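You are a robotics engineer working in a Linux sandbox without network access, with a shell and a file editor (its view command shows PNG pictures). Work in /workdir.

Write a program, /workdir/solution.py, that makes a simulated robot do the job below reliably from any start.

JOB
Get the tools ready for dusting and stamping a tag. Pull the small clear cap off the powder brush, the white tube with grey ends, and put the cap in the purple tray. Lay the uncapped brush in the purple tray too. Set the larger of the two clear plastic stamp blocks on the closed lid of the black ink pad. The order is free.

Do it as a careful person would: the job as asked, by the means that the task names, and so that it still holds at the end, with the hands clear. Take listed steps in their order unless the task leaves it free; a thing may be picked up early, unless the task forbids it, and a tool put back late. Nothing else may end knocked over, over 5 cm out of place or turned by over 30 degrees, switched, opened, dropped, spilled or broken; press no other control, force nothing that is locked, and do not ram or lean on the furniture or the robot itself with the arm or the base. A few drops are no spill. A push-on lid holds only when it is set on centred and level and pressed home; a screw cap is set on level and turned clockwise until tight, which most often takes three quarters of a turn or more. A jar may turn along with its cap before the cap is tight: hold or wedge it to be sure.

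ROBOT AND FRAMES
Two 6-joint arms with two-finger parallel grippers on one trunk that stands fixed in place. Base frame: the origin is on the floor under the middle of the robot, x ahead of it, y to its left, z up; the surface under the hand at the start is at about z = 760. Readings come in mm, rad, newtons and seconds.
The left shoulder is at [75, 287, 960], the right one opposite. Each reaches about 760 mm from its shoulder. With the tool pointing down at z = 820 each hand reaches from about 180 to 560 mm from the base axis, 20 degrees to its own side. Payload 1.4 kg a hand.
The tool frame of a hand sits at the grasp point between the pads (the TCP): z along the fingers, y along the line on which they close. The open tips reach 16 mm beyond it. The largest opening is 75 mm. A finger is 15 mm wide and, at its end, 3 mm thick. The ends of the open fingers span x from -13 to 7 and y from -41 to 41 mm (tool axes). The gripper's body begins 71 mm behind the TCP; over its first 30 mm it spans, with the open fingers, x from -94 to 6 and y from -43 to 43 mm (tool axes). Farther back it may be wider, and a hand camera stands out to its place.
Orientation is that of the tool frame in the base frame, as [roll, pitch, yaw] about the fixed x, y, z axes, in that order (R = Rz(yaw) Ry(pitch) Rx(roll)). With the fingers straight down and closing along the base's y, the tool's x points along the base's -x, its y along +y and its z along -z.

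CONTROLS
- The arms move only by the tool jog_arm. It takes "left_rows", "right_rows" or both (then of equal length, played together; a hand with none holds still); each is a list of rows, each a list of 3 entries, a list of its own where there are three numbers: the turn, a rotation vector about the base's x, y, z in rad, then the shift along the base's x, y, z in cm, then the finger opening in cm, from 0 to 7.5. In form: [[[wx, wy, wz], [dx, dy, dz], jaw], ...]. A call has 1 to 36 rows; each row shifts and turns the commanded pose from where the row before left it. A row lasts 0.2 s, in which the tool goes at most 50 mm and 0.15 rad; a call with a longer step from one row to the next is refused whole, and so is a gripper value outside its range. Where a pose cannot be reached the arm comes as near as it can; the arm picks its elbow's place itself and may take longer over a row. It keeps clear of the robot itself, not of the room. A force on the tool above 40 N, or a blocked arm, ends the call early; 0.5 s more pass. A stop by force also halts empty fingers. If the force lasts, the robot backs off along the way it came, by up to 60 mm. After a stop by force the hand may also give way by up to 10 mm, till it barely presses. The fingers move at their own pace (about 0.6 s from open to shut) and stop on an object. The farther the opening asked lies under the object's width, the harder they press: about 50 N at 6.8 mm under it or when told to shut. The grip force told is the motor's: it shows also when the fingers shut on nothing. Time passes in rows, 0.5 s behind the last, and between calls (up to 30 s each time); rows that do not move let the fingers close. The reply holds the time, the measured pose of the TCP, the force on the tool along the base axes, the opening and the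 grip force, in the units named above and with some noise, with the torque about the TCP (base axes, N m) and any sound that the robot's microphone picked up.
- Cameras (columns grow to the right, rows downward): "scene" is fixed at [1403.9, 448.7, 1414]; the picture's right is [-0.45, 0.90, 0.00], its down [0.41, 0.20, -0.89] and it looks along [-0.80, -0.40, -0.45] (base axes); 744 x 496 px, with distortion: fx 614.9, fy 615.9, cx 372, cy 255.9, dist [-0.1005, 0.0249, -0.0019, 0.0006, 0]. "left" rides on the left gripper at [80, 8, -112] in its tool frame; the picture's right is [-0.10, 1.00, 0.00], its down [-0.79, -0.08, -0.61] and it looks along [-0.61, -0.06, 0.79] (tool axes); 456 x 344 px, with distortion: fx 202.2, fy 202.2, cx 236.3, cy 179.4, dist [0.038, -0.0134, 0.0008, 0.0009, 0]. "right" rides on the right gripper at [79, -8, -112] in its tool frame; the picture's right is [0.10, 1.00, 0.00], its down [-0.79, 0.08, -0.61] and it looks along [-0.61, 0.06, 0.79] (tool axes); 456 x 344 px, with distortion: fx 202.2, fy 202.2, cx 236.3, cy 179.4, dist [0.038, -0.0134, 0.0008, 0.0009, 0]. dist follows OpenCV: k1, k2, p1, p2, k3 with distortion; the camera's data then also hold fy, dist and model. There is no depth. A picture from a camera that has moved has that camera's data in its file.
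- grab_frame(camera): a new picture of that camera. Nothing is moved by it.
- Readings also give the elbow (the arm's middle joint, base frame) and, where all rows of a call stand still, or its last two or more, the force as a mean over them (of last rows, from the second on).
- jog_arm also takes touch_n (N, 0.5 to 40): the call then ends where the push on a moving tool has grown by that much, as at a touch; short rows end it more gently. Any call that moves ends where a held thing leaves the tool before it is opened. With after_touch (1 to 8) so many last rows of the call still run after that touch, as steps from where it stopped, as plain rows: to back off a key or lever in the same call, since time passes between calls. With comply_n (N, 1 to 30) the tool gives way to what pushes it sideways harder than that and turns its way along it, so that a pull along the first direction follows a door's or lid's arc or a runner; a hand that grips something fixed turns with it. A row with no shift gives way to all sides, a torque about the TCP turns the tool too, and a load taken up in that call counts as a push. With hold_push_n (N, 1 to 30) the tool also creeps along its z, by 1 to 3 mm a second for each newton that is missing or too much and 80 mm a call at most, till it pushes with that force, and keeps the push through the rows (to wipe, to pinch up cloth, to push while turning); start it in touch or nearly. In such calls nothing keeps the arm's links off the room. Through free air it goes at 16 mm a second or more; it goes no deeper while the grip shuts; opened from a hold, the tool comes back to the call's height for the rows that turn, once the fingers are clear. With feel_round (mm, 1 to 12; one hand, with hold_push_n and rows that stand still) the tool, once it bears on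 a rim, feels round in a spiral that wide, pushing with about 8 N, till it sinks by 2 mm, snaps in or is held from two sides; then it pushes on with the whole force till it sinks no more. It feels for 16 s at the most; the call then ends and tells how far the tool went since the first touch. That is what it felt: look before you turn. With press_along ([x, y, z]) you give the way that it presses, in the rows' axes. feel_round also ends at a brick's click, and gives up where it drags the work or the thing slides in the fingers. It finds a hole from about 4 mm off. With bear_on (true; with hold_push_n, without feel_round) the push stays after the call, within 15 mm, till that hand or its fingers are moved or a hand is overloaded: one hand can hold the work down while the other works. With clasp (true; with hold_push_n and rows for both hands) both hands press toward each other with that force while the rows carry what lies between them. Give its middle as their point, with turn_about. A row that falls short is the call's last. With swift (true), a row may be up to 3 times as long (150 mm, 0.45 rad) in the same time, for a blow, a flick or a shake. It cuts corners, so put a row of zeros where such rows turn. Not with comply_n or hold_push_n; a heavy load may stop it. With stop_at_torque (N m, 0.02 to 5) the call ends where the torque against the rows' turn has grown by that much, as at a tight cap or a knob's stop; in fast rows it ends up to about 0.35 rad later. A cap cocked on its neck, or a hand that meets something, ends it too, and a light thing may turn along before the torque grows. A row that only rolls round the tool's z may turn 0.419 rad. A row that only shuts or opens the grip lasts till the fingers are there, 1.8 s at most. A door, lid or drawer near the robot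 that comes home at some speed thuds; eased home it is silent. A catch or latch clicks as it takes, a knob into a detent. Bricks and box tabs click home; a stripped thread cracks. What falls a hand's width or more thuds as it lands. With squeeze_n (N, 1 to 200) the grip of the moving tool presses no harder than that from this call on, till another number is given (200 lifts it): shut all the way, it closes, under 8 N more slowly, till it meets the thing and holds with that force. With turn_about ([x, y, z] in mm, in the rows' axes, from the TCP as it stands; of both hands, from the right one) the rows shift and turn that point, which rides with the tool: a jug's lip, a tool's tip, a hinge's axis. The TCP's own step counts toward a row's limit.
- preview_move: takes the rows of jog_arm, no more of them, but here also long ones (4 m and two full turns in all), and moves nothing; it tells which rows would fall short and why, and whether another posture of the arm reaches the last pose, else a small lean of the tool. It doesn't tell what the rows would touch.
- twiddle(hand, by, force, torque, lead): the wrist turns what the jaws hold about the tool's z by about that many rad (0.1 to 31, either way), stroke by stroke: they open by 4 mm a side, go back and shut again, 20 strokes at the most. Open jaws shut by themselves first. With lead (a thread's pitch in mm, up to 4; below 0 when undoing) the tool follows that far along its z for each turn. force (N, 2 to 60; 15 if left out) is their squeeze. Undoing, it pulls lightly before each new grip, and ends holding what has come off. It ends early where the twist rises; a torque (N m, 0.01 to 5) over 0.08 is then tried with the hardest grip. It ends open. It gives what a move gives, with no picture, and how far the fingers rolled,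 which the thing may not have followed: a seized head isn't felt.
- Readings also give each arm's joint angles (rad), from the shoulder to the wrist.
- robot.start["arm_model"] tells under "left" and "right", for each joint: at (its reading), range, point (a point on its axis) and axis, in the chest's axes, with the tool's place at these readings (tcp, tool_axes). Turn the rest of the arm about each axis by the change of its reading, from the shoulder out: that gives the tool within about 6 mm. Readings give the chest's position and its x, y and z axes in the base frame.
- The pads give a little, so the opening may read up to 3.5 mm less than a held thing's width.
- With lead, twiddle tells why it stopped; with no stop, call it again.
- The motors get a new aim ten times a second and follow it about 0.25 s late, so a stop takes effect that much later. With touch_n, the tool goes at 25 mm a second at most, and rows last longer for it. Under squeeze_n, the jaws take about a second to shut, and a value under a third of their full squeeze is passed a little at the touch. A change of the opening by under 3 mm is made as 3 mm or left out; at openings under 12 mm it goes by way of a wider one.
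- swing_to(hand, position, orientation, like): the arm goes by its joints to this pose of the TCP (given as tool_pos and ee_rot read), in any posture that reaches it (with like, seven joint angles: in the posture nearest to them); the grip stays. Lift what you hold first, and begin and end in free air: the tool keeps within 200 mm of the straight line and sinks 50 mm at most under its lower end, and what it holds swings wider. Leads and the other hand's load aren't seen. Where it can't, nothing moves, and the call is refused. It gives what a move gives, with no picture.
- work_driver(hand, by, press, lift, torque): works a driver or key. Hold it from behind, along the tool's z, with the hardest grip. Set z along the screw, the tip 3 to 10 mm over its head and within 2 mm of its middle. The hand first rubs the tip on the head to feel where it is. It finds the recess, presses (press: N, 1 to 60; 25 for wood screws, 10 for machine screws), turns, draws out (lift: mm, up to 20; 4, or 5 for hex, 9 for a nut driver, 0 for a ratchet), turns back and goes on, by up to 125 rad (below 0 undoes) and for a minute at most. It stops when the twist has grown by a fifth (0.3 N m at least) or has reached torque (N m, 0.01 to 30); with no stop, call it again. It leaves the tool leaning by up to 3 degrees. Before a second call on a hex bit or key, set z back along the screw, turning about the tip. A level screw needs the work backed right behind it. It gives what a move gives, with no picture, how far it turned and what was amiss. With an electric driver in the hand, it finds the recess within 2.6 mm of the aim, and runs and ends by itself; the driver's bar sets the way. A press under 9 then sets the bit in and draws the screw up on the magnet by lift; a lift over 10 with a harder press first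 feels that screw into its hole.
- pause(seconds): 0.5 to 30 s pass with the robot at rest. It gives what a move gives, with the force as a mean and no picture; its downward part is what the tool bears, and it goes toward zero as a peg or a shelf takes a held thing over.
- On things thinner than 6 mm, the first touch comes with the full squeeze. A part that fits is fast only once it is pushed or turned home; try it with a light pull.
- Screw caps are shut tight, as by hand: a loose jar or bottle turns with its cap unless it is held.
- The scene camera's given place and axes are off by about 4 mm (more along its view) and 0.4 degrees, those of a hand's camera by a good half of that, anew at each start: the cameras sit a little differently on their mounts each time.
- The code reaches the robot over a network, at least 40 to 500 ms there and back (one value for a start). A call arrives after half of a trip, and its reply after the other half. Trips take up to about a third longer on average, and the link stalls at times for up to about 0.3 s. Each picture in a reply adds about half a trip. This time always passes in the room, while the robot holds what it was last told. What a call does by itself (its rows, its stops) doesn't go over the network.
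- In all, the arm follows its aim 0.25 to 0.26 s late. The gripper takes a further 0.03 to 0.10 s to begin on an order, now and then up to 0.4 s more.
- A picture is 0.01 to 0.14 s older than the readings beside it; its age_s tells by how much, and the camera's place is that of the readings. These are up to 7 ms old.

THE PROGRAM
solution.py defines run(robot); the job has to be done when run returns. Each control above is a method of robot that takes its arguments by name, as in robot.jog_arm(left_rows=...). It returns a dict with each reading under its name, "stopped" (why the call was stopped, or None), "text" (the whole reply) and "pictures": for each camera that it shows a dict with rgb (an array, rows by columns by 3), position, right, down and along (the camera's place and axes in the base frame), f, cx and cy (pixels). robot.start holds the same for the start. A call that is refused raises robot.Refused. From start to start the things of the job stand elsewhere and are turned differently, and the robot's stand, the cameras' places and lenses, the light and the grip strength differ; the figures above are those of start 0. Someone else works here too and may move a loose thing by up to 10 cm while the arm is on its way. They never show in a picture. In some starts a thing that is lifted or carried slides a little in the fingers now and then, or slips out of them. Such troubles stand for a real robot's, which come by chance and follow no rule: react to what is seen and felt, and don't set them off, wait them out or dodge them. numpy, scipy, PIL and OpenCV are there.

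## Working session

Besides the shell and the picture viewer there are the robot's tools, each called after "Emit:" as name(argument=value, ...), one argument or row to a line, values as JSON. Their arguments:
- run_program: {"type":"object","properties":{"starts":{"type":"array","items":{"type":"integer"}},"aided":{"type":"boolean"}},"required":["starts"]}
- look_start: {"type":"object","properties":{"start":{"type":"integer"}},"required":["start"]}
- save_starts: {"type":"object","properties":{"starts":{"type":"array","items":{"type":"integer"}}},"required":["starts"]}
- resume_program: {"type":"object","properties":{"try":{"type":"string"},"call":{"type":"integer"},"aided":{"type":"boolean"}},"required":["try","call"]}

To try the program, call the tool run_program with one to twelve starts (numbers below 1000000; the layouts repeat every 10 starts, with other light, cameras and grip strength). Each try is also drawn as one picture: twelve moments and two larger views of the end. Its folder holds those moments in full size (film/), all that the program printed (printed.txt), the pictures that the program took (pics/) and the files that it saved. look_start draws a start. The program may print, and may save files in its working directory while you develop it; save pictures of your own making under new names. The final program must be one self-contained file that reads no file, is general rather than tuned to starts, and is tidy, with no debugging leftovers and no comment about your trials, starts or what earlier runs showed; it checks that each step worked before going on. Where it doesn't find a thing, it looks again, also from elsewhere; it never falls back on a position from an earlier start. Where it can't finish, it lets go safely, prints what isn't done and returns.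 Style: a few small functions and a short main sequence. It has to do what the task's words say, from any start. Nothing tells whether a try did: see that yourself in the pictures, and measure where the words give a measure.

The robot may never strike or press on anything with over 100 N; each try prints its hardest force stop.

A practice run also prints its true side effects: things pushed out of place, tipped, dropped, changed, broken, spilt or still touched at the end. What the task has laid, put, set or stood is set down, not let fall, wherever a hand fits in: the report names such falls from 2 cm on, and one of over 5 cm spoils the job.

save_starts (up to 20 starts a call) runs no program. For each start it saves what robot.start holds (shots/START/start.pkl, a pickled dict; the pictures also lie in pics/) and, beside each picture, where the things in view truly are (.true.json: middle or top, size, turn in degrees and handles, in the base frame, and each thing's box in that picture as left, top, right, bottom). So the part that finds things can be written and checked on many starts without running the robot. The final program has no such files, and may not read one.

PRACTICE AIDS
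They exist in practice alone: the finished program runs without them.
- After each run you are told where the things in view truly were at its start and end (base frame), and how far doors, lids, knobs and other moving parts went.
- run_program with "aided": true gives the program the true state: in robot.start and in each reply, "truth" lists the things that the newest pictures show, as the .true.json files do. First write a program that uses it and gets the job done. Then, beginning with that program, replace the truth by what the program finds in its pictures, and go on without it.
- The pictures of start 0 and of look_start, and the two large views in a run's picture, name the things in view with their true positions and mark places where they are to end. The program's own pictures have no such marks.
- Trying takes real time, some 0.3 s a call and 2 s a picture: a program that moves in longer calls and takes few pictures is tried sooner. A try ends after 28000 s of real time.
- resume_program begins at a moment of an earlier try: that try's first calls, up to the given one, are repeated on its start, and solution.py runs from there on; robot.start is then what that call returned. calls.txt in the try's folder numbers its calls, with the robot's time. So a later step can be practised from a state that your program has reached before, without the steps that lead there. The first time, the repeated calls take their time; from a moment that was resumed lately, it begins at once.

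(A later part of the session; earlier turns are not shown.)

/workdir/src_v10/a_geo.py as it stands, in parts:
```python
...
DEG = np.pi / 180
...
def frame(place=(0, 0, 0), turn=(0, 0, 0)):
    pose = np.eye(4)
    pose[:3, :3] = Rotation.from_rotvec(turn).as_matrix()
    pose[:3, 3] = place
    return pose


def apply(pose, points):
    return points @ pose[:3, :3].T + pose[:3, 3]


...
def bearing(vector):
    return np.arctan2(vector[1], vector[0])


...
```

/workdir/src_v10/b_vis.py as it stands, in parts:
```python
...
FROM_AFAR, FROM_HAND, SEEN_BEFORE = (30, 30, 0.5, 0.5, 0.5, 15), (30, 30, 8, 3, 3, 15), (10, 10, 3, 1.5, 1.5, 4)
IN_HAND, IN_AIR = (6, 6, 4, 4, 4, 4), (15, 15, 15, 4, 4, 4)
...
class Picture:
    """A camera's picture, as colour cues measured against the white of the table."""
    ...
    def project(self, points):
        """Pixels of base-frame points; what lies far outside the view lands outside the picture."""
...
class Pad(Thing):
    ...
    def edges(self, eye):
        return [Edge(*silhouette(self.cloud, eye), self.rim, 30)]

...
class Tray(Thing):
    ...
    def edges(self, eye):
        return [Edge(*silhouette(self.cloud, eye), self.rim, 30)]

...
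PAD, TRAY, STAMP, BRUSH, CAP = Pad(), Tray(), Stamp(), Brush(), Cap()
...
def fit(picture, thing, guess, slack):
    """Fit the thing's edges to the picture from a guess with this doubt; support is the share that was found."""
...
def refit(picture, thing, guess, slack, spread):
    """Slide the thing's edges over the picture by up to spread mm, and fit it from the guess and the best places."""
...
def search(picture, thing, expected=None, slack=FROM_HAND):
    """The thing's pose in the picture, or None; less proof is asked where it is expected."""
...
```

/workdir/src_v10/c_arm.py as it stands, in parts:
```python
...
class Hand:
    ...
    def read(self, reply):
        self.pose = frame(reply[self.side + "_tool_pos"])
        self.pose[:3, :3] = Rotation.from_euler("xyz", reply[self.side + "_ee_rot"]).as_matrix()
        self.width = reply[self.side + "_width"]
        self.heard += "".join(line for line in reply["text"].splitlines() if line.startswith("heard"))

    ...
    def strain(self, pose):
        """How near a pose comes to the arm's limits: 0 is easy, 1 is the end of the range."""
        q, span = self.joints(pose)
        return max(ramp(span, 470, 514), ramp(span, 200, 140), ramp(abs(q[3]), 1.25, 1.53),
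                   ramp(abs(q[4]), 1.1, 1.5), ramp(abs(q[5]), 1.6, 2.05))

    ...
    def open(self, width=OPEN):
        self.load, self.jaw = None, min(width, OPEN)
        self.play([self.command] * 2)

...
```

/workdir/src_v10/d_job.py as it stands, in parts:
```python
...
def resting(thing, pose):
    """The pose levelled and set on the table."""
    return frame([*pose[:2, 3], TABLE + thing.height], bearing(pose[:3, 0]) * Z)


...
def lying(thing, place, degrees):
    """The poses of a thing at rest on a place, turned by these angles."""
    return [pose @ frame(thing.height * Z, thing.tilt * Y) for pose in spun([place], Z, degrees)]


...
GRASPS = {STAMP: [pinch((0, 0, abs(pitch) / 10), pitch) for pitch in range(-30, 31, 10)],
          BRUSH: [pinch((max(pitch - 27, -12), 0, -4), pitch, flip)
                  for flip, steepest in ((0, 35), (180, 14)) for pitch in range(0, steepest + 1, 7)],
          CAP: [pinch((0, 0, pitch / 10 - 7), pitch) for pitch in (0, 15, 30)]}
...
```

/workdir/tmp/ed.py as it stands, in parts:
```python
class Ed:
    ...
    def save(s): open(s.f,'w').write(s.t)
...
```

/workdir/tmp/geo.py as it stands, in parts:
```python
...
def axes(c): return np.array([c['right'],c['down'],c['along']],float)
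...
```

View /workdir/tmp/z152.png

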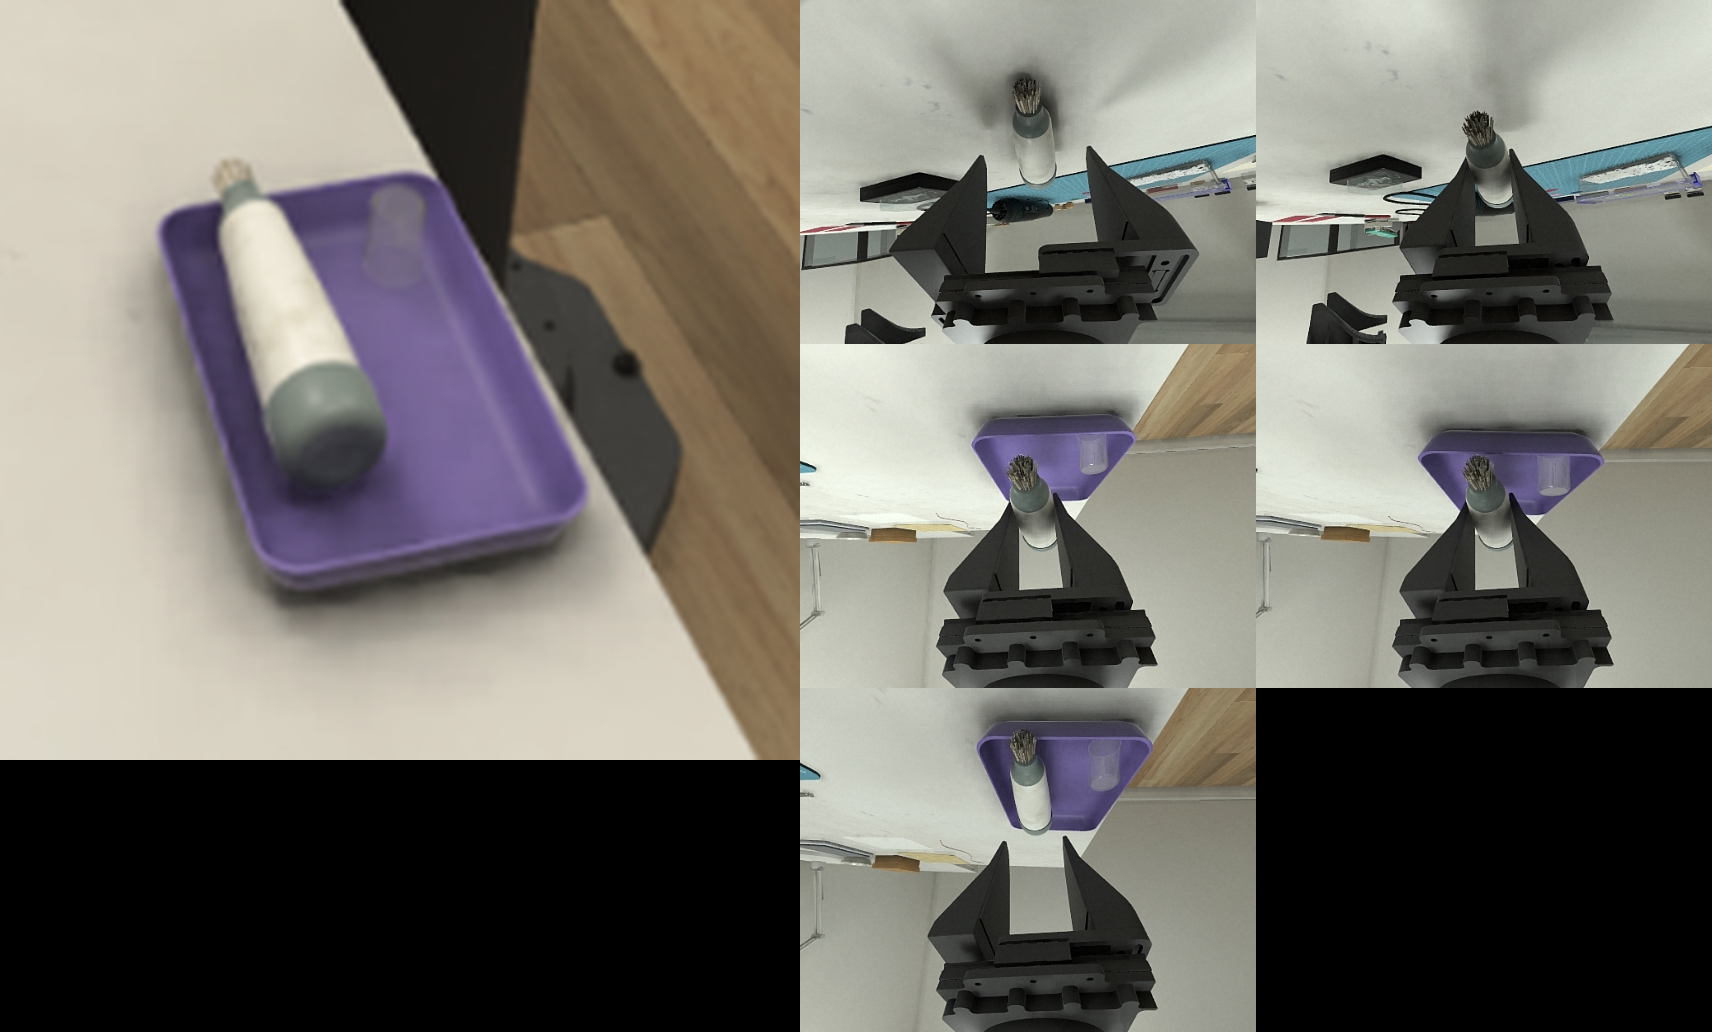

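```bash
cd /workdir && cat src/a_geo.py src/c_arm.py src/z_dev.py build.sh; cat tmp/treval.py | head -80
```

```text
"""Uncap the powder brush, lay cap and brush in the tray, and set the large stamp on the ink pad.

Lengths are in mm and poses are 4 x 4 matrices in the base frame. A hand's readings are off by
degrees, so a hand always works from the pose in which its own camera has just seen the thing.
"""
from collections import namedtuple
from itertools import product
from operator import itemgetter

import cv2
import numpy as np
from numpy.linalg import inv, norm
from scipy.optimize import least_squares
from scipy.spatial import ConvexHull
from scipy.spatial.transform import Rotation

TABLE = 760.0
X, Y, Z = np.eye(3)
DEG = np.pi / 180
FIRST = itemgetter(0)


class Setback(Exception):
    """A step did not work; it may be tried again."""


# ---------------------------------------------------------------- geometry

def frame(place=(0, 0, 0), turn=(0, 0, 0)):
    pose = np.eye(4)
    pose[:3, :3] = Rotation.from_rotvec(turn).as_matrix()
    pose[:3, 3] = place
    return pose


def apply(pose, points):
    return points @ pose[:3, :3].T + pose[:3, 3]


def nudged(pose, shift=(0, 0, 0), turn=(0, 0, 0)):
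    """The pose shifted along the base's axes and turned about its own origin."""
    result = frame(turn=turn) @ pose
    result[:3, 3] = pose[:3, 3] + shift
    return result


def spun(poses, axis, degrees):
    """Each of the poses turned about its own axis by each of the angles."""
    return [pose @ frame(turn=angle * DEG * axis) for pose in poses for angle in degrees]


def difference(start, end):
    """The shift and the turn that take one pose to another."""
    return end[:3, 3] - start[:3, 3], Rotation.from_matrix(end[:3, :3] @ start[:3, :3].T).as_rotvec()


def apart(one, other):
    return norm(one[:3, 3] - other[:3, 3])


def heading(angle):
    return np.stack([np.cos(angle), np.sin(angle), np.zeros_like(angle)], axis=-1)


def bearing(vector):
    return np.arctan2(vector[1], vector[0])


def unit(vectors):
    return vectors / norm(vectors, axis=-1, keepdims=True)


def ramp(value, low, high):
    return np.clip((value - low) / (high - low), 0, 1)


# ---------------------------------------------------------------- moving

DOWN = frame(turn=np.pi * X)
FRICTION = np.array([0.18, 0.65, 0.38, 0.25, 0.18, 0.3]) * DEG
OPEN = 75.0


def raised(pose, height):
    """A tool pose higher up, and drawn back along its lean."""
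    return nudged(pose, height * (Z - 0.5 * pose[:3, 2] * [1, 1, 0]))


class Hand:
    """One arm with its gripper and camera."""

    def __init__(self, robot, side):
        self.robot, self.side = robot, side
        self.sign = 1 if side == "left" else -1
        self.shoulder = np.array([60, 300 * self.sign, 960.0])
        self.home = frame((270, 380 * self.sign, 950), np.pi * Z) @ DOWN
        self.jaw, self.heard = OPEN, ""
        self.load, self.held, self.barred = None, None, []
        self.read(robot.start)
        self.command = self.pose

    def read(self, reply):
        self.pose = frame(reply[self.side + "_tool_pos"])
        self.pose[:3, :3] = Rotation.from_euler("xyz", reply[self.side + "_ee_rot"]).as_matrix()
        self.width = reply[self.side + "_width"]
        self.heard += "".join(line for line in reply["text"].splitlines() if line.startswith("heard"))

    def joints(self, pose):
        """Joint angles for a tool pose, and the distance from shoulder to wrist that it asks for."""
        x, _, z, place = pose[:3].T
        wrist = place - 166.3 * z - 44 * x - self.shoulder
        out, side = heading(bearing(wrist)), heading(bearing(wrist) + np.pi / 2)
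        pitch = np.arctan2(-z[2], z @ out)
        far, high = wrist @ out - 20 - 74 * np.cos(pitch), wrist[2] + 74 * np.sin(pitch)
        span = np.hypot(far, high)
        corner = lambda a, b: np.arccos(np.clip((a * a + span * span - b * b) / (2 * a * span), -1, 1))
        upper = np.arctan2(high, far) + corner(264, 252.2)
        fore = np.arctan2(high, far) - corner(252.2, 264) - 0.2402
        level = -np.sin(pitch) * out - np.cos(pitch) * Z
        roll = np.arctan2(x @ np.cross(z, level), x @ level)
        angles = bearing(wrist), np.pi / 2 - upper, upper - fore, pitch + fore, np.arcsin(z @ side), roll
        return np.array(angles), span

    def pose_at(self, q):
        """The tool pose for these joint angles."""
        return frame(self.shoulder, q[0] * Z) @ frame(20 * X, q[1] * Y) @ frame(264 * Z, (q[2] - np.pi / 2) * Y) \
            @ frame((245, 0, 60), q[3] * Y) @ frame(74 * X, q[4] * Z) @ frame(turn=q[5] * X) \
            @ frame((166.3, 0, -44), np.pi / 2 * Y)

    def strain(self, pose):
        """How near a pose comes to the arm's limits: 0 is easy, 1 is the end of the range."""
        q, span = self.joints(pose)
        return max(ramp(span, 470, 514), ramp(span, 200, 140), ramp(abs(q[3]), 1.25, 1.53),
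                   ramp(abs(q[4]), 1.1, 1.5), ramp(abs(q[5]), 1.6, 2.05))

    def refuse(self, pose):
        """Give up a pose that the arm cannot take, and remember it."""
        self.barred.append(pose)
        raise Setback(f"the {self.side} hand cannot reach there")

    def play(self, poses, **options):
        """Send tool poses, a row each."""
        rows = []
        for shift, turn in map(difference, [self.command] + poses, poses):
            count = int(max(norm(shift) / 45, norm(turn) / 0.14)) + 1
            rows += [[(turn / count).tolist(), (shift / count / 10).tolist(), self.jaw / 10]] * count
        for first in range(0, len(rows), 36):
            reply = self.robot.jog_arm(**{self.side + "_rows": rows[first:first + 36]}, **options)
            self.read(reply)
            if reply["stopped"]:
                self.command = self.pose
                raise Setback(f"the {self.side} hand {reply['stopped']}")
            if "out of reach" in reply["text"]:
                self.command = self.pose
                self.refuse(poses[-1])
        self.command = poses[-1]

    def follow(self, path):
        """Follow tool poses, leading each joint by its friction."""
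        now = self.joints(self.pose)[0]
        lead = self.joints(self.command)[0] - now
        poses = []
        for pose in path:
            q = self.joints(pose)[0]
            way = np.clip((q - now) / (0.1 * DEG), -1, 1)
            lead = way * np.clip(np.sign(way) * lead, FRICTION, 4 * FRICTION)
            poses.append(self.pose_at(q + lead))
            now = q
        self.play(poses)

    def move(self, goal, step=20.0, within=None):
        """Go straight to a pose, in steps of some mm; with a tolerance, correct by the readings."""
        for _ in range(4 if within else 1):
            shift, turn = difference(self.pose, goal)
            count = int(max(norm(shift) / step, norm(turn) / 0.08)) + 1
            self.follow([nudged(self.pose, shift * s, turn * s) for s in np.arange(1, count + 1) / count])
            if within and apart(self.pose, goal) < within:
                break

    def travel(self, goal):
        """Go to a far pose by the joints, without sagging on the way."""
        if self.strain(goal) >= 1:
            self.refuse(goal)
        start, end = self.joints(self.pose)[0], self.joints(goal)[0]
        count = int(max(apart(self.pose, goal) / 25, norm(end - start) / 0.08)) + 2
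        shares = np.arange(1, count + 1) / count
        path = [self.pose_at(start + (end - start) * s) for s in shares]
        for pose, share in zip(path, shares):
            pose[2, 3] = max(pose[2, 3], self.pose[2, 3] + (goal[2, 3] - self.pose[2, 3]) * share)
        self.follow(path)

    def touch_down(self, goal, doubt):
        """Sink to a pose and on past it, by the doubt at most, until the readings stop following."""
        self.move(nudged(goal, doubt * Z), step=8)
        for height in np.arange(doubt - 3, -doubt - 1, -3):
            before = self.pose[2, 3]
            self.move(nudged(goal, height * Z))
            if before - self.pose[2, 3] < 1.2 and self.pose[2, 3] - goal[2, 3] > height + 2.5:
                return

    def ease_off(self):
        """Stop pressing down; a hand that leans makes room for its lower finger."""
        self.play([nudged(self.pose, (3 + 10 * abs(self.pose[2, 1])) * Z)])

    def grip(self, thing, pose):
        """Shut on a thing that lies at this pose, and check by the opening that it is held, and nothing with it."""
        self.load, self.held, self.jaw = thing, inv(self.pose) @ pose, 0.0
        self.play([self.command] * 3, squeeze_n=thing.squeeze)
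        if not self.holds():
            raise Setback(f"the {self.side} hand missed the {thing.name}")
        if self.width > thing.widths[1]:
            self.open(self.width + 14)
            raise Setback(f"the {self.side} hand has gripped more than the {thing.name}")

    def holds(self):
        """Whether the load still keeps the fingers apart."""
        self.read(self.robot.pause(seconds=0.5))
        return self.width > self.load.widths[0]

    def open(self, width=OPEN):
        self.load, self.jaw = None, min(width, OPEN)
        self.play([self.command] * 2)

    def withdraw(self):
        """Rise clear of the table, if the hand is down there."""
        if self.pose[2, 3] < TABLE + 70:
            self.move(nudged(self.pose, 35 * Z), step=10, within=8)
            self.move(raised(self.pose, 30))

    def park(self):
        self.withdraw()
        if not self.load:
            self.jaw = OPEN
        if apart(self.pose, self.home) > 30:
            self.travel(self.home)

    def picture(self):
        return Picture(self.robot.grab_frame(camera=self.side)["pictures"][self.side], 420, FROM_HAND)


# ---- dev logging
import pickle, time, traceback
_lw, _sap = lies_well, stamp_at_pad
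def lies_well(bench, hand, thing, ground):
    r = _lw(bench, hand, thing, ground); note("LIES", thing.name, r, apply(inv(bench.places[ground]) @ bench.places[thing], np.outer(thing.ends, X)).round().tolist()); return r
def stamp_at_pad(picture, pad):
    r = _sap(picture, pad); sup = [f[3] for f in picture.entry["fits"] if f[2] is r] or [0]
    picture.entry["result"].append(("Stamp", pad, r, sup[0])); note("atpad", None if r is None else apply(inv(pad), r[:3, 3]).round(), "%.2f" % sup[0]); return r
LOG, NOTES = [], []
_init, _fit, _run, _search, _refit = Picture.__init__, fit, run, search, refit
def where(): return "/".join(f.name for f in traceback.extract_stack()[:-2] if f.name not in ("picture", "<module>", "run", "_run_code", "<lambda>", "attempt", "_run_module_as_main", "run_path", "_run_module_code", "play", "follow", "call"))
def note(*a): NOTES.append(f"[{LAST.get('n', 0)} t{LAST.get('clock', 0):.0f} p{len(LOG) - 1}] " + " ".join(map(str, a)))
def _pinit(self, data, *a):
    _init(self, data, *a); self.entry = dict(data=data, fits=[], result=[], tag=where(), truth=LAST.get("truth"), cam=LAST.get("cam"), hands=dict(POSES), call=LAST.get("n")); LOG.append(self.entry)
Picture.__init__ = _pinit
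LAST, POSES = {}, {}
def fit(picture, thing, guess, *a, **k):
    s = _fit(picture, thing, guess, *a, **k); picture.entry["fits"].append((type(thing).__name__, guess, s.pose, s.support)); return s
def search(picture, thing, expected=None, slack=FROM_HAND):
    r = _search(picture, thing, expected, slack)
    sup = [f[3] for f in picture.entry["fits"] if f[2] is r]
    picture.entry["result"].append((type(thing).__name__, expected, r, sup[0] if sup else 0))
    note("search", picture.entry["cam"], thing.name, None if r is None else r[:3, 3].round(0), "%.2f" % (sup[0] if sup else 0), "" if r is None or expected is None else difference(expected, r)[0].round(1))
    return r
def refit(picture, thing, guess, slack, spread):
    s = _refit(picture, thing, guess, slack, spread)
    if slack in (IN_HAND, IN_AIR):
        picture.entry["result"].append((type(thing).__name__, guess, s.pose, s.support))
        note("refit", picture.entry["cam"], thing.name, "%.2f" % s.support, difference(guess, s.pose)[0].round(1), "%.0f deg" % np.degrees(np.arccos(min(1, guess[:3, 0] @ s.pose[:3, 0]))))
    return s
_td, _grip, _sb = Hand.touch_down, Hand.grip, Setback.__init__
def _td2(self, goal, doubt):
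    LAST["zs"] = []; _td(self, goal, doubt); note("touch", self.side, [(round(z[self.side][0] - goal[2, 3], 1), z[self.side][1]) for z in LAST.pop("zs")], "lag %.1f strain %.2f" % (self.pose[2, 3] - self.command[2, 3], self.strain(self.pose)), difference(goal, self.pose)[0].round(1))
def _grip2(self, thing, pose):
    note("pregrip", self.side, "lag", difference(self.command, self.pose)[0].round(1), "strain %.2f" % self.strain(self.pose), "pitch/roll", np.degrees(np.arcsin(self.pose[2, :2])).round(), "in tool", (inv(self.pose) @ pose)[:3, 3].round(1))
    try: _grip(self, thing, pose)
    finally: note("grip", self.side, thing.name, self.width)
def _sb2(self, *a): _sb(self, *a); note("SETBACK", *a, where())
TRACE, _pl = [], Hand.play
def _pl2(self, poses, **k):
    try: _pl(self, poses, **k)
    finally: TRACE.append(f"{LAST.get('n')} {self.side} rows {len(poses)} cmd {self.command[:3, 3].round(1)} at {self.pose[:3, 3].round(1)} lead {np.degrees(self.joints(self.command)[0] - self.joints(self.pose)[0]).round(1)} F {LAST['reply'][self.side + '_contact_force']} w {self.width} {where()[-40:]}")
Hand.play = _pl2
Hand.touch_down, Hand.grip, Setback.__init__ = _td2, _grip2, _sb2
class Spy:
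    def __init__(self, robot): self.r = robot; self.Refused = robot.Refused; self.start = robot.start
    def __getattr__(self, name):
        def call(**k):
            r = getattr(self.r, name)(**k)
            LAST["n"] = LAST.get("n", 0) + 1
            LAST["reply"] = r
            if "clock" in r: LAST["clock"] = r["clock"]
            if name == "grab_frame": LAST.update(truth=r.get("truth"), cam=k["camera"])
            for h in ("left", "right"):
                if h + "_tool_pos" in r: POSES[h] = (r[h + "_tool_pos"], r[h + "_ee_rot"], r[h + "_width"])
            if "zs" in LAST: LAST["zs"].append({h: (r[h + "_tool_pos"][2], r[h + "_contact_force"][2]) for h in POSES})
            if r["stopped"]: note("STOP", name, r["stopped"][:200], where(), POSES)
            if "out of reach" in r["text"]: note("STOP short", [l for l in r["text"].split("\n") if "out of reach" in l], where())
            extra = [l for l in r["text"].split("\n") if "heard" in l or "sound" in l]
            if extra: note("SOUND", extra)
            return r
        return call
def run(robot):
    np.set_printoptions(precision=2, suppress=True, linewidth=160, legacy="1.25")
    try: _run(Spy(robot))
    finally:
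        pickle.dump(LOG, open("log.pkl", "wb")); open("trace.txt", "w").write("\n".join(TRACE) + "\n"); open("notes.txt", "w").write("\n".join(NOTES) + "\n")
#!/bin/sh
cd /workdir; cat src/a_geo.py src/b_vis.py src/c_arm.py src/d_job.py > solution.py
[ "$1" = final ] || cat src/z_dev.py >> solution.py
python -m py_compile solution.py
"""python tmp/treval.py NAME: tray sequences with the present sources"""
exec(open('/workdir/tmp/off.py').read())
import glob,json
from multiprocessing import Pool
cv2.setNumThreads(1)
S=pickle.load(open('/workdir/tmp/trset.pkl','rb'))
def one(k):
    out=[]; prev=None
    for name,data,tag,exp,old,sup,c,i in S[k]:
        p=Picture(data,420,FROM_HAND); again=prev is not None and prev[0]==i-1 and prev[1]==tag and 'approach' in tag
        if prev is not None and prev[2] is not None: exp=prev[2] if again else resting(TRAY,prev[2])
        r=search(p,TRAY,exp,SEEN_BEFORE if again else FROM_HAND)
        out.append(dict(name=name,tag=tag,r=r,exp=exp,again=again,c=c,sup=0 if r is None else fit(p,TRAY,r,(1,1,1,.3,.3,.3)).support)); prev=(i,tag,r)
    return out
def scene(s):
    st=pickle.load(open(f'/workdir/shots/{s}/start.pkl','rb'))
    t=[t for t in json.load(open(glob.glob(f'/workdir/shots/{s}/pics/*scene.true.json')[0]))['things'] if t['name']=='powder tray']
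    if not t: return None
    p=Picture(st['pictures']['scene']); m,r=max(candidates(p,TRAY),key=FIRST)
    return [m,*(r[:2,3]-t[0].get('top',t[0].get('centre'))[:2]),(np.degrees(bearing(r[:3,0]))-t[0]['yaw']+90)%180-90]
if __name__=='__main__':
    with Pool(2) as P: R_=sum(P.map(one,range(len(S)),2),[]); C=np.array([c for c in P.map(scene,range(40)) if c])
    pickle.dump(R_,open(f'/workdir/tmp/tr_{sys.argv[1]}.pkl','wb'))
    print('none',[r['name'] for r in R_ if r['r'] is None]); R_=[r for r in R_ if r['r'] is not None]
    print('sup',np.percentile([r['sup'] for r in R_],[0,2,10,50]))
    for t,sel in ('again',lambda r:r['again']),('lies',lambda r:'lies' in r['tag']):
        d=np.array([r['r'][:3,3]-r['exp'][:3,3] for r in R_ if sel(r)]); print(t,len(d),'mean',d.mean(0),'xy pct',np.percentile(norm(d[:,:2],axis=1),[50,90,98,100]),'z',np.percentile(abs(d[:,2]),[50,90,100]))
    d=np.array([r['r'][:3,3]-[*r['c'][:2],774] for r in R_ if r['c'] is not None]); print('truth',len(d),d.mean(0),d.std(0))
    print('scene',len(C),'merit',np.percentile(C[:,0],[0,10,50]),'err',C[:,1:].mean(0),C[:,1:].std(0),abs(C[:,1:]).max(0))
```

```bash
cd /workdir && cat runs/040_start152/pics/206_left.json; ls tmp; cat tmp/ed.py
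```

```text
{"position": [508.3, 106.3, 831.1], "right": [-0.6475, 0.7619, 0.0094], "down": [0.1394, 0.1064, 0.9845], "along": [0.7492, 0.6388, -0.1751], "f": 202.2, "cx": 236.3, "cy": 179.4, "fy": 202.2, "dist": [0.038, -0.0134, 0.0008, 0.0009, 0], "model": "radial", "age_s": 0.025}a.png
a.py
ab.pkl
ab.py
abshow.py
ana.py
ana2.py
b.png
b_vis_old.py
base.py
bench.py
c.png
capdata.py
capreg.py
capscene.py
capv.py
capv2.py
capvar.pkl
capvar.py
chest.npy
clip.pkl
clipstat.py
col.py
cred.py
d.png
data.py
e1.py
e2.py
e3.py
e4.py
ed.py
endon.pkl
endon.py
endu.py
final_solution.py
final_v10.py
final_v7.py
final_v9.py
flip.py
flip2.py
flip3.py
geo.py
h.png
h2.png
inhand.pkl
inhand.py
kin.py
last.py
lk.py
ls.py
ls_BRUSH.png
ls_CAP.png
ls_STAMP.png
m0.png
m1.png
m2.png
m3.png
m_BRUSH.png
m_CAP.png
m_PAD.png
m_STAMP.png
mont.py
o1
o2
off.py
p1.py
p2.py
p3.py
p4.py
p5.py
p6.py
p7.py
p8.py
p9.py
pg.py
pics.py
probe.py
redo.py
s.png
show.py
slips.py
st_a.pkl
st_b.pkl
st_old.pkl
steval.py
strep.py
stset.pkl
stset.py
stshow.py
sumr.py
surv.py
t1.py
tc.py
tp.py
tr.py
tr_a.pkl
tr_old.pkl
treval.py
trset.pkl
trset.py
true.pkl
truecam.py
ts.py
tv.py
var.py
var2.py
why.py
why2.py
z152.png
z_brush.py
z_cap.py
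z_fault.py
z_lean.py
z_prev.py
z_stamp.py
zs.py
class Ed:
    def __init__(s,f): s.f='/workdir/src/'+f; s.t=open(s.f).read()
    def sub(s,old,new):
        assert s.t.count(old)==1,(s.t.count(old),old)
        s.t=s.t.replace(old,new); s.save()
    def cut(s,a,b,new):
        i=s.t.index(a); j=s.t.index(b,i); s.t=s.t[:i]+new+s.t[j:]; s.save()
    def save(s): open(s.f,'w').write(s.t)
G,V,A,J=map(Ed,('a_geo.py','b_vis.py','c_arm.py','d_job.py'))
```

```bash
cd /workdir && cat tmp/off.py && cat > tmp/r152.py <<'E'
exec(open('/workdir/tmp/off.py').read())
import json
from PIL import Image
def load(run,n):
    d=json.load(open(f'/workdir/runs/{run}/pics/{n}_left.json')); d['rgb']=np.array(Image.open(f'/workdir/runs/{run}/pics/{n}_left.png').convert('RGB')); return Picture(d,420,FROM_HAND)
def draw(p,items):
    im=cv2.resize(p.data['rgb'],None,fx=2,fy=2,interpolation=cv2.INTER_CUBIC)
    for thing,pose,col in items:
        for e in thing.edges(apply(inv(pose),p.eye)):
            for q in p.project(apply(pose,e.points)): cv2.circle(im,tuple(int(v) for v in (q*2+.5)),1,col,-1)
    return im
if __name__=='__main__':
    run='040_start152'; ims=[]
    tray=frame((639,232,774),42*DEG*Z)
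    for n in 201,206,218:
        p=load(run,n); tray=search(p,TRAY,resting(TRAY,tray)); print(n,'eye',p.eye,'tray',tray[:3,3],np.degrees(bearing(tray[:3,0])),tray[2,:2])
        it=[(TRAY,tray,(255,255,0))]
        if n==218:
            g=lying(BRUSH,tray@frame((-10,-20,TRAY.floor)),[180])[0]
            b=search(p,BRUSH,g); print(apply(inv(tray)@b,np.outer([-65,-60,0,50,65],X)),fit(p,BRUSH,b,IN_HAND).support)
            it.append((BRUSH,b,(255,0,0)))
        ims.append(draw(p,it))
    Image.fromarray(np.hstack(ims)).save('/workdir/tmp/a.png')
E
OMP_NUM_THREADS=1 python tmp/r152.py
```

```text
import sys, pickle, os; sys.path.insert(0,'/workdir/tmp')
exec(open('/workdir/src/a_geo.py').read()+open('/workdir/src/b_vis.py').read()+open('/workdir/src/c_arm.py').read()+open('/workdir/src/d_job.py').read())
np.set_printoptions(precision=2, suppress=True, linewidth=160)
class R: start=pickle.load(open('/workdir/shots/0/start.pkl','rb'))
left,right=Hand(R,'left'),Hand(R,'right')
from mont import mont
def draw(p,items,k=1,crop=None,txt=''):
    im=cv2.cvtColor(p.data['rgb'],cv2.COLOR_RGB2BGR)
    if crop is None: x0=y0=0
    else:
        x0,y0=[int(max(0,min(c-crop/2,m-crop))) for c,m in zip(p.project(items[0][1][:3,3]),im.shape[1::-1])]; im=im[y0:y0+crop,x0:x0+crop]
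    im=cv2.resize(im,None,fx=k,fy=k,interpolation=cv2.INTER_CUBIC)
    for (th,pose),col in zip(items,[(0,0,255),(0,200,0),(255,0,0),(0,200,255)]):
        pts=np.concatenate([e_.points for e_ in th.edges(apply(inv(pose),p.eye))])
        for u in p.project(apply(pose,pts)): cv2.circle(im,(int(round((u[0]-x0+.5)*k-.5)),int(round((u[1]-y0+.5)*k-.5))),int(k>2),col,-1)
    cv2.putText(im,txt,(3,12),0,0.45,(0,0,255),1)
    return im
def log(run): return pickle.load(open(f'/workdir/runs/{run}/log.pkl','rb'))
201 eye [502.1  97.5 848.8] tray [637.83 236.77 767.45] 41.96765720963258 [-0.01  0.05]
206 eye [508.3 106.3 831.1] tray [637.98 232.32 767.08] 41.6905828823282 [-0.01  0.05]
218 eye [510.4 101.3 868.5] tray [638.99 233.07 767.97] 42.251448545403356 [-0.01  0.04]
[[ 47.53 -22.23   6.57]
 [ 42.53 -22.26   6.68]
 [-17.46 -22.56   8.03]
 [-67.44 -22.82   9.15]
 [-82.44 -22.9    9.49]] 0.9119258597448524
```

View /workdir/tmp/a.png

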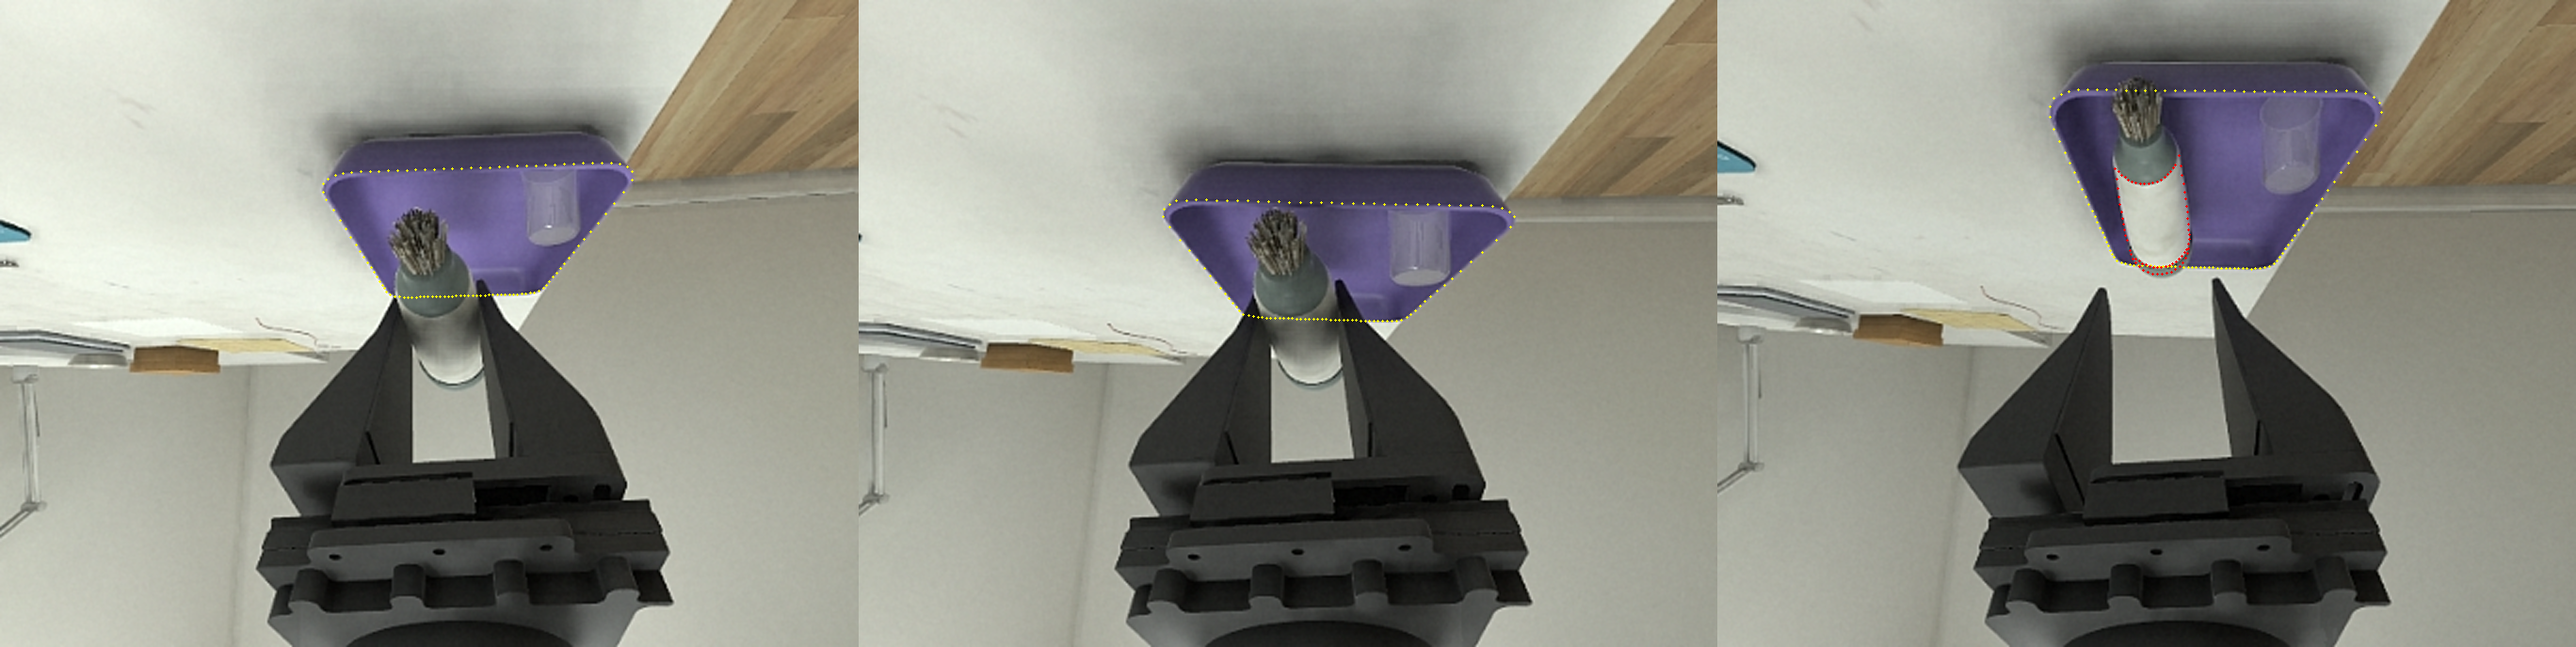

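```bash
cd /workdir && cat > tmp/r152b.py <<'E'
exec(open('/workdir/tmp/r152.py').read().split("if __name__")[0])
run='040_start152'; ims=[]
def tool(p):
    # tool pose from the camera's place (nominal mount)
    ax=np.array([[-0.10,1.0,0],[-0.79,-0.08,-0.61],[-0.61,-0.06,0.79]])
    Rm=p.axes.T@inv(ax.T); U,_,Vt=np.linalg.svd(Rm); Rm=U@Vt
    T=np.eye(4); T[:3,:3]=Rm; T[:3,3]=p.eye-Rm@[80,8,-112]; return T
b=None
for n in 179,183,186:
    p=load(run,n); b=search(p,BRUSH,b,FROM_HAND if n==179 else SEEN_BEFORE); print(n,'tool',tool(p)[:3,3],'brush',b[:3,3],b[:3,0],fit(p,BRUSH,b,(1,1,1,.3,.3,.3)).support,'in tool',(inv(tool(p))@b)[:3,3])
    ims.append(draw(p,[(BRUSH,b,(255,0,0))]))
print([g[:3,3] for g in map(inv,GRASPS[BRUSH])])
p=load(run,199); T=tool(p); print('tool',T[:3,3],T[:3,2])
for g in GRASPS[BRUSH][4:6]:
    e=T@inv(g); s=refit(p,BRUSH,e,IN_HAND,16); print(s.support,(inv(e)@s.pose)[:3,3],(inv(T)@s.pose)[:3,3])
    ims.append(draw(p,[(BRUSH,e,(0,255,0)),(BRUSH,s.pose,(255,0,0))]))
for n in 201,206,218: print(n,tool(load(run,n))[:3,3], left.strain(tool(load(run,n))))
Image.fromarray(np.vstack([np.hstack(ims[:3]),np.hstack(ims[2:])])).save('/workdir/tmp/a.png')
E
OMP_NUM_THREADS=1 python tmp/r152b.py
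```

```text
179 tool [441.27   9.85 855.46] brush [455.53 -24.35 760.45] [-0.48  0.87 -0.06] 0.9006550425201798 in tool [23.94 -4.68 99.01]
183 tool [440.2    2.05 806.38] brush [457.66 -26.01 762.14] [-0.5   0.87 -0.04] 0.6904546455214173 in tool [ 1.96  1.66 55.16]
186 tool [447.92  -9.1  790.9 ] brush [457.84 -25.14 763.63] [-0.45  0.89 -0.03] 0.6928802889974959 in tool [ 1.83 -1.06 33.09]
[array([10.,  0.,  7.]), array([9.42, 0.  , 5.57]), array([8.68, 0.  , 4.22]), array([2.17, 0.  , 5.12]), array([-4.76,  0.  ,  7.94]), array([-10.85,  -0.  ,  12.31]), array([-14.,   0.,   7.]), array([-14.4 ,   0.  ,   8.49]), array([-14.61,   0.  ,  10.02])]
tool [448.54  -8.21 812.74] [ 0.29 -0.52 -0.81]
0.6898254161357146 [-6.1   0.78 -2.48] [-8.99 -0.78 13.  ]
0.6520322309794081 [ 2.36  0.68 -1.36] [-8.14 -0.68 12.08]
201 [603.65 186.62 821.36] 0.08528303736651631
206 [610.9  193.75 802.24] 0.0
218 [614.14 187.89 841.13] 0.04735250937263851
```

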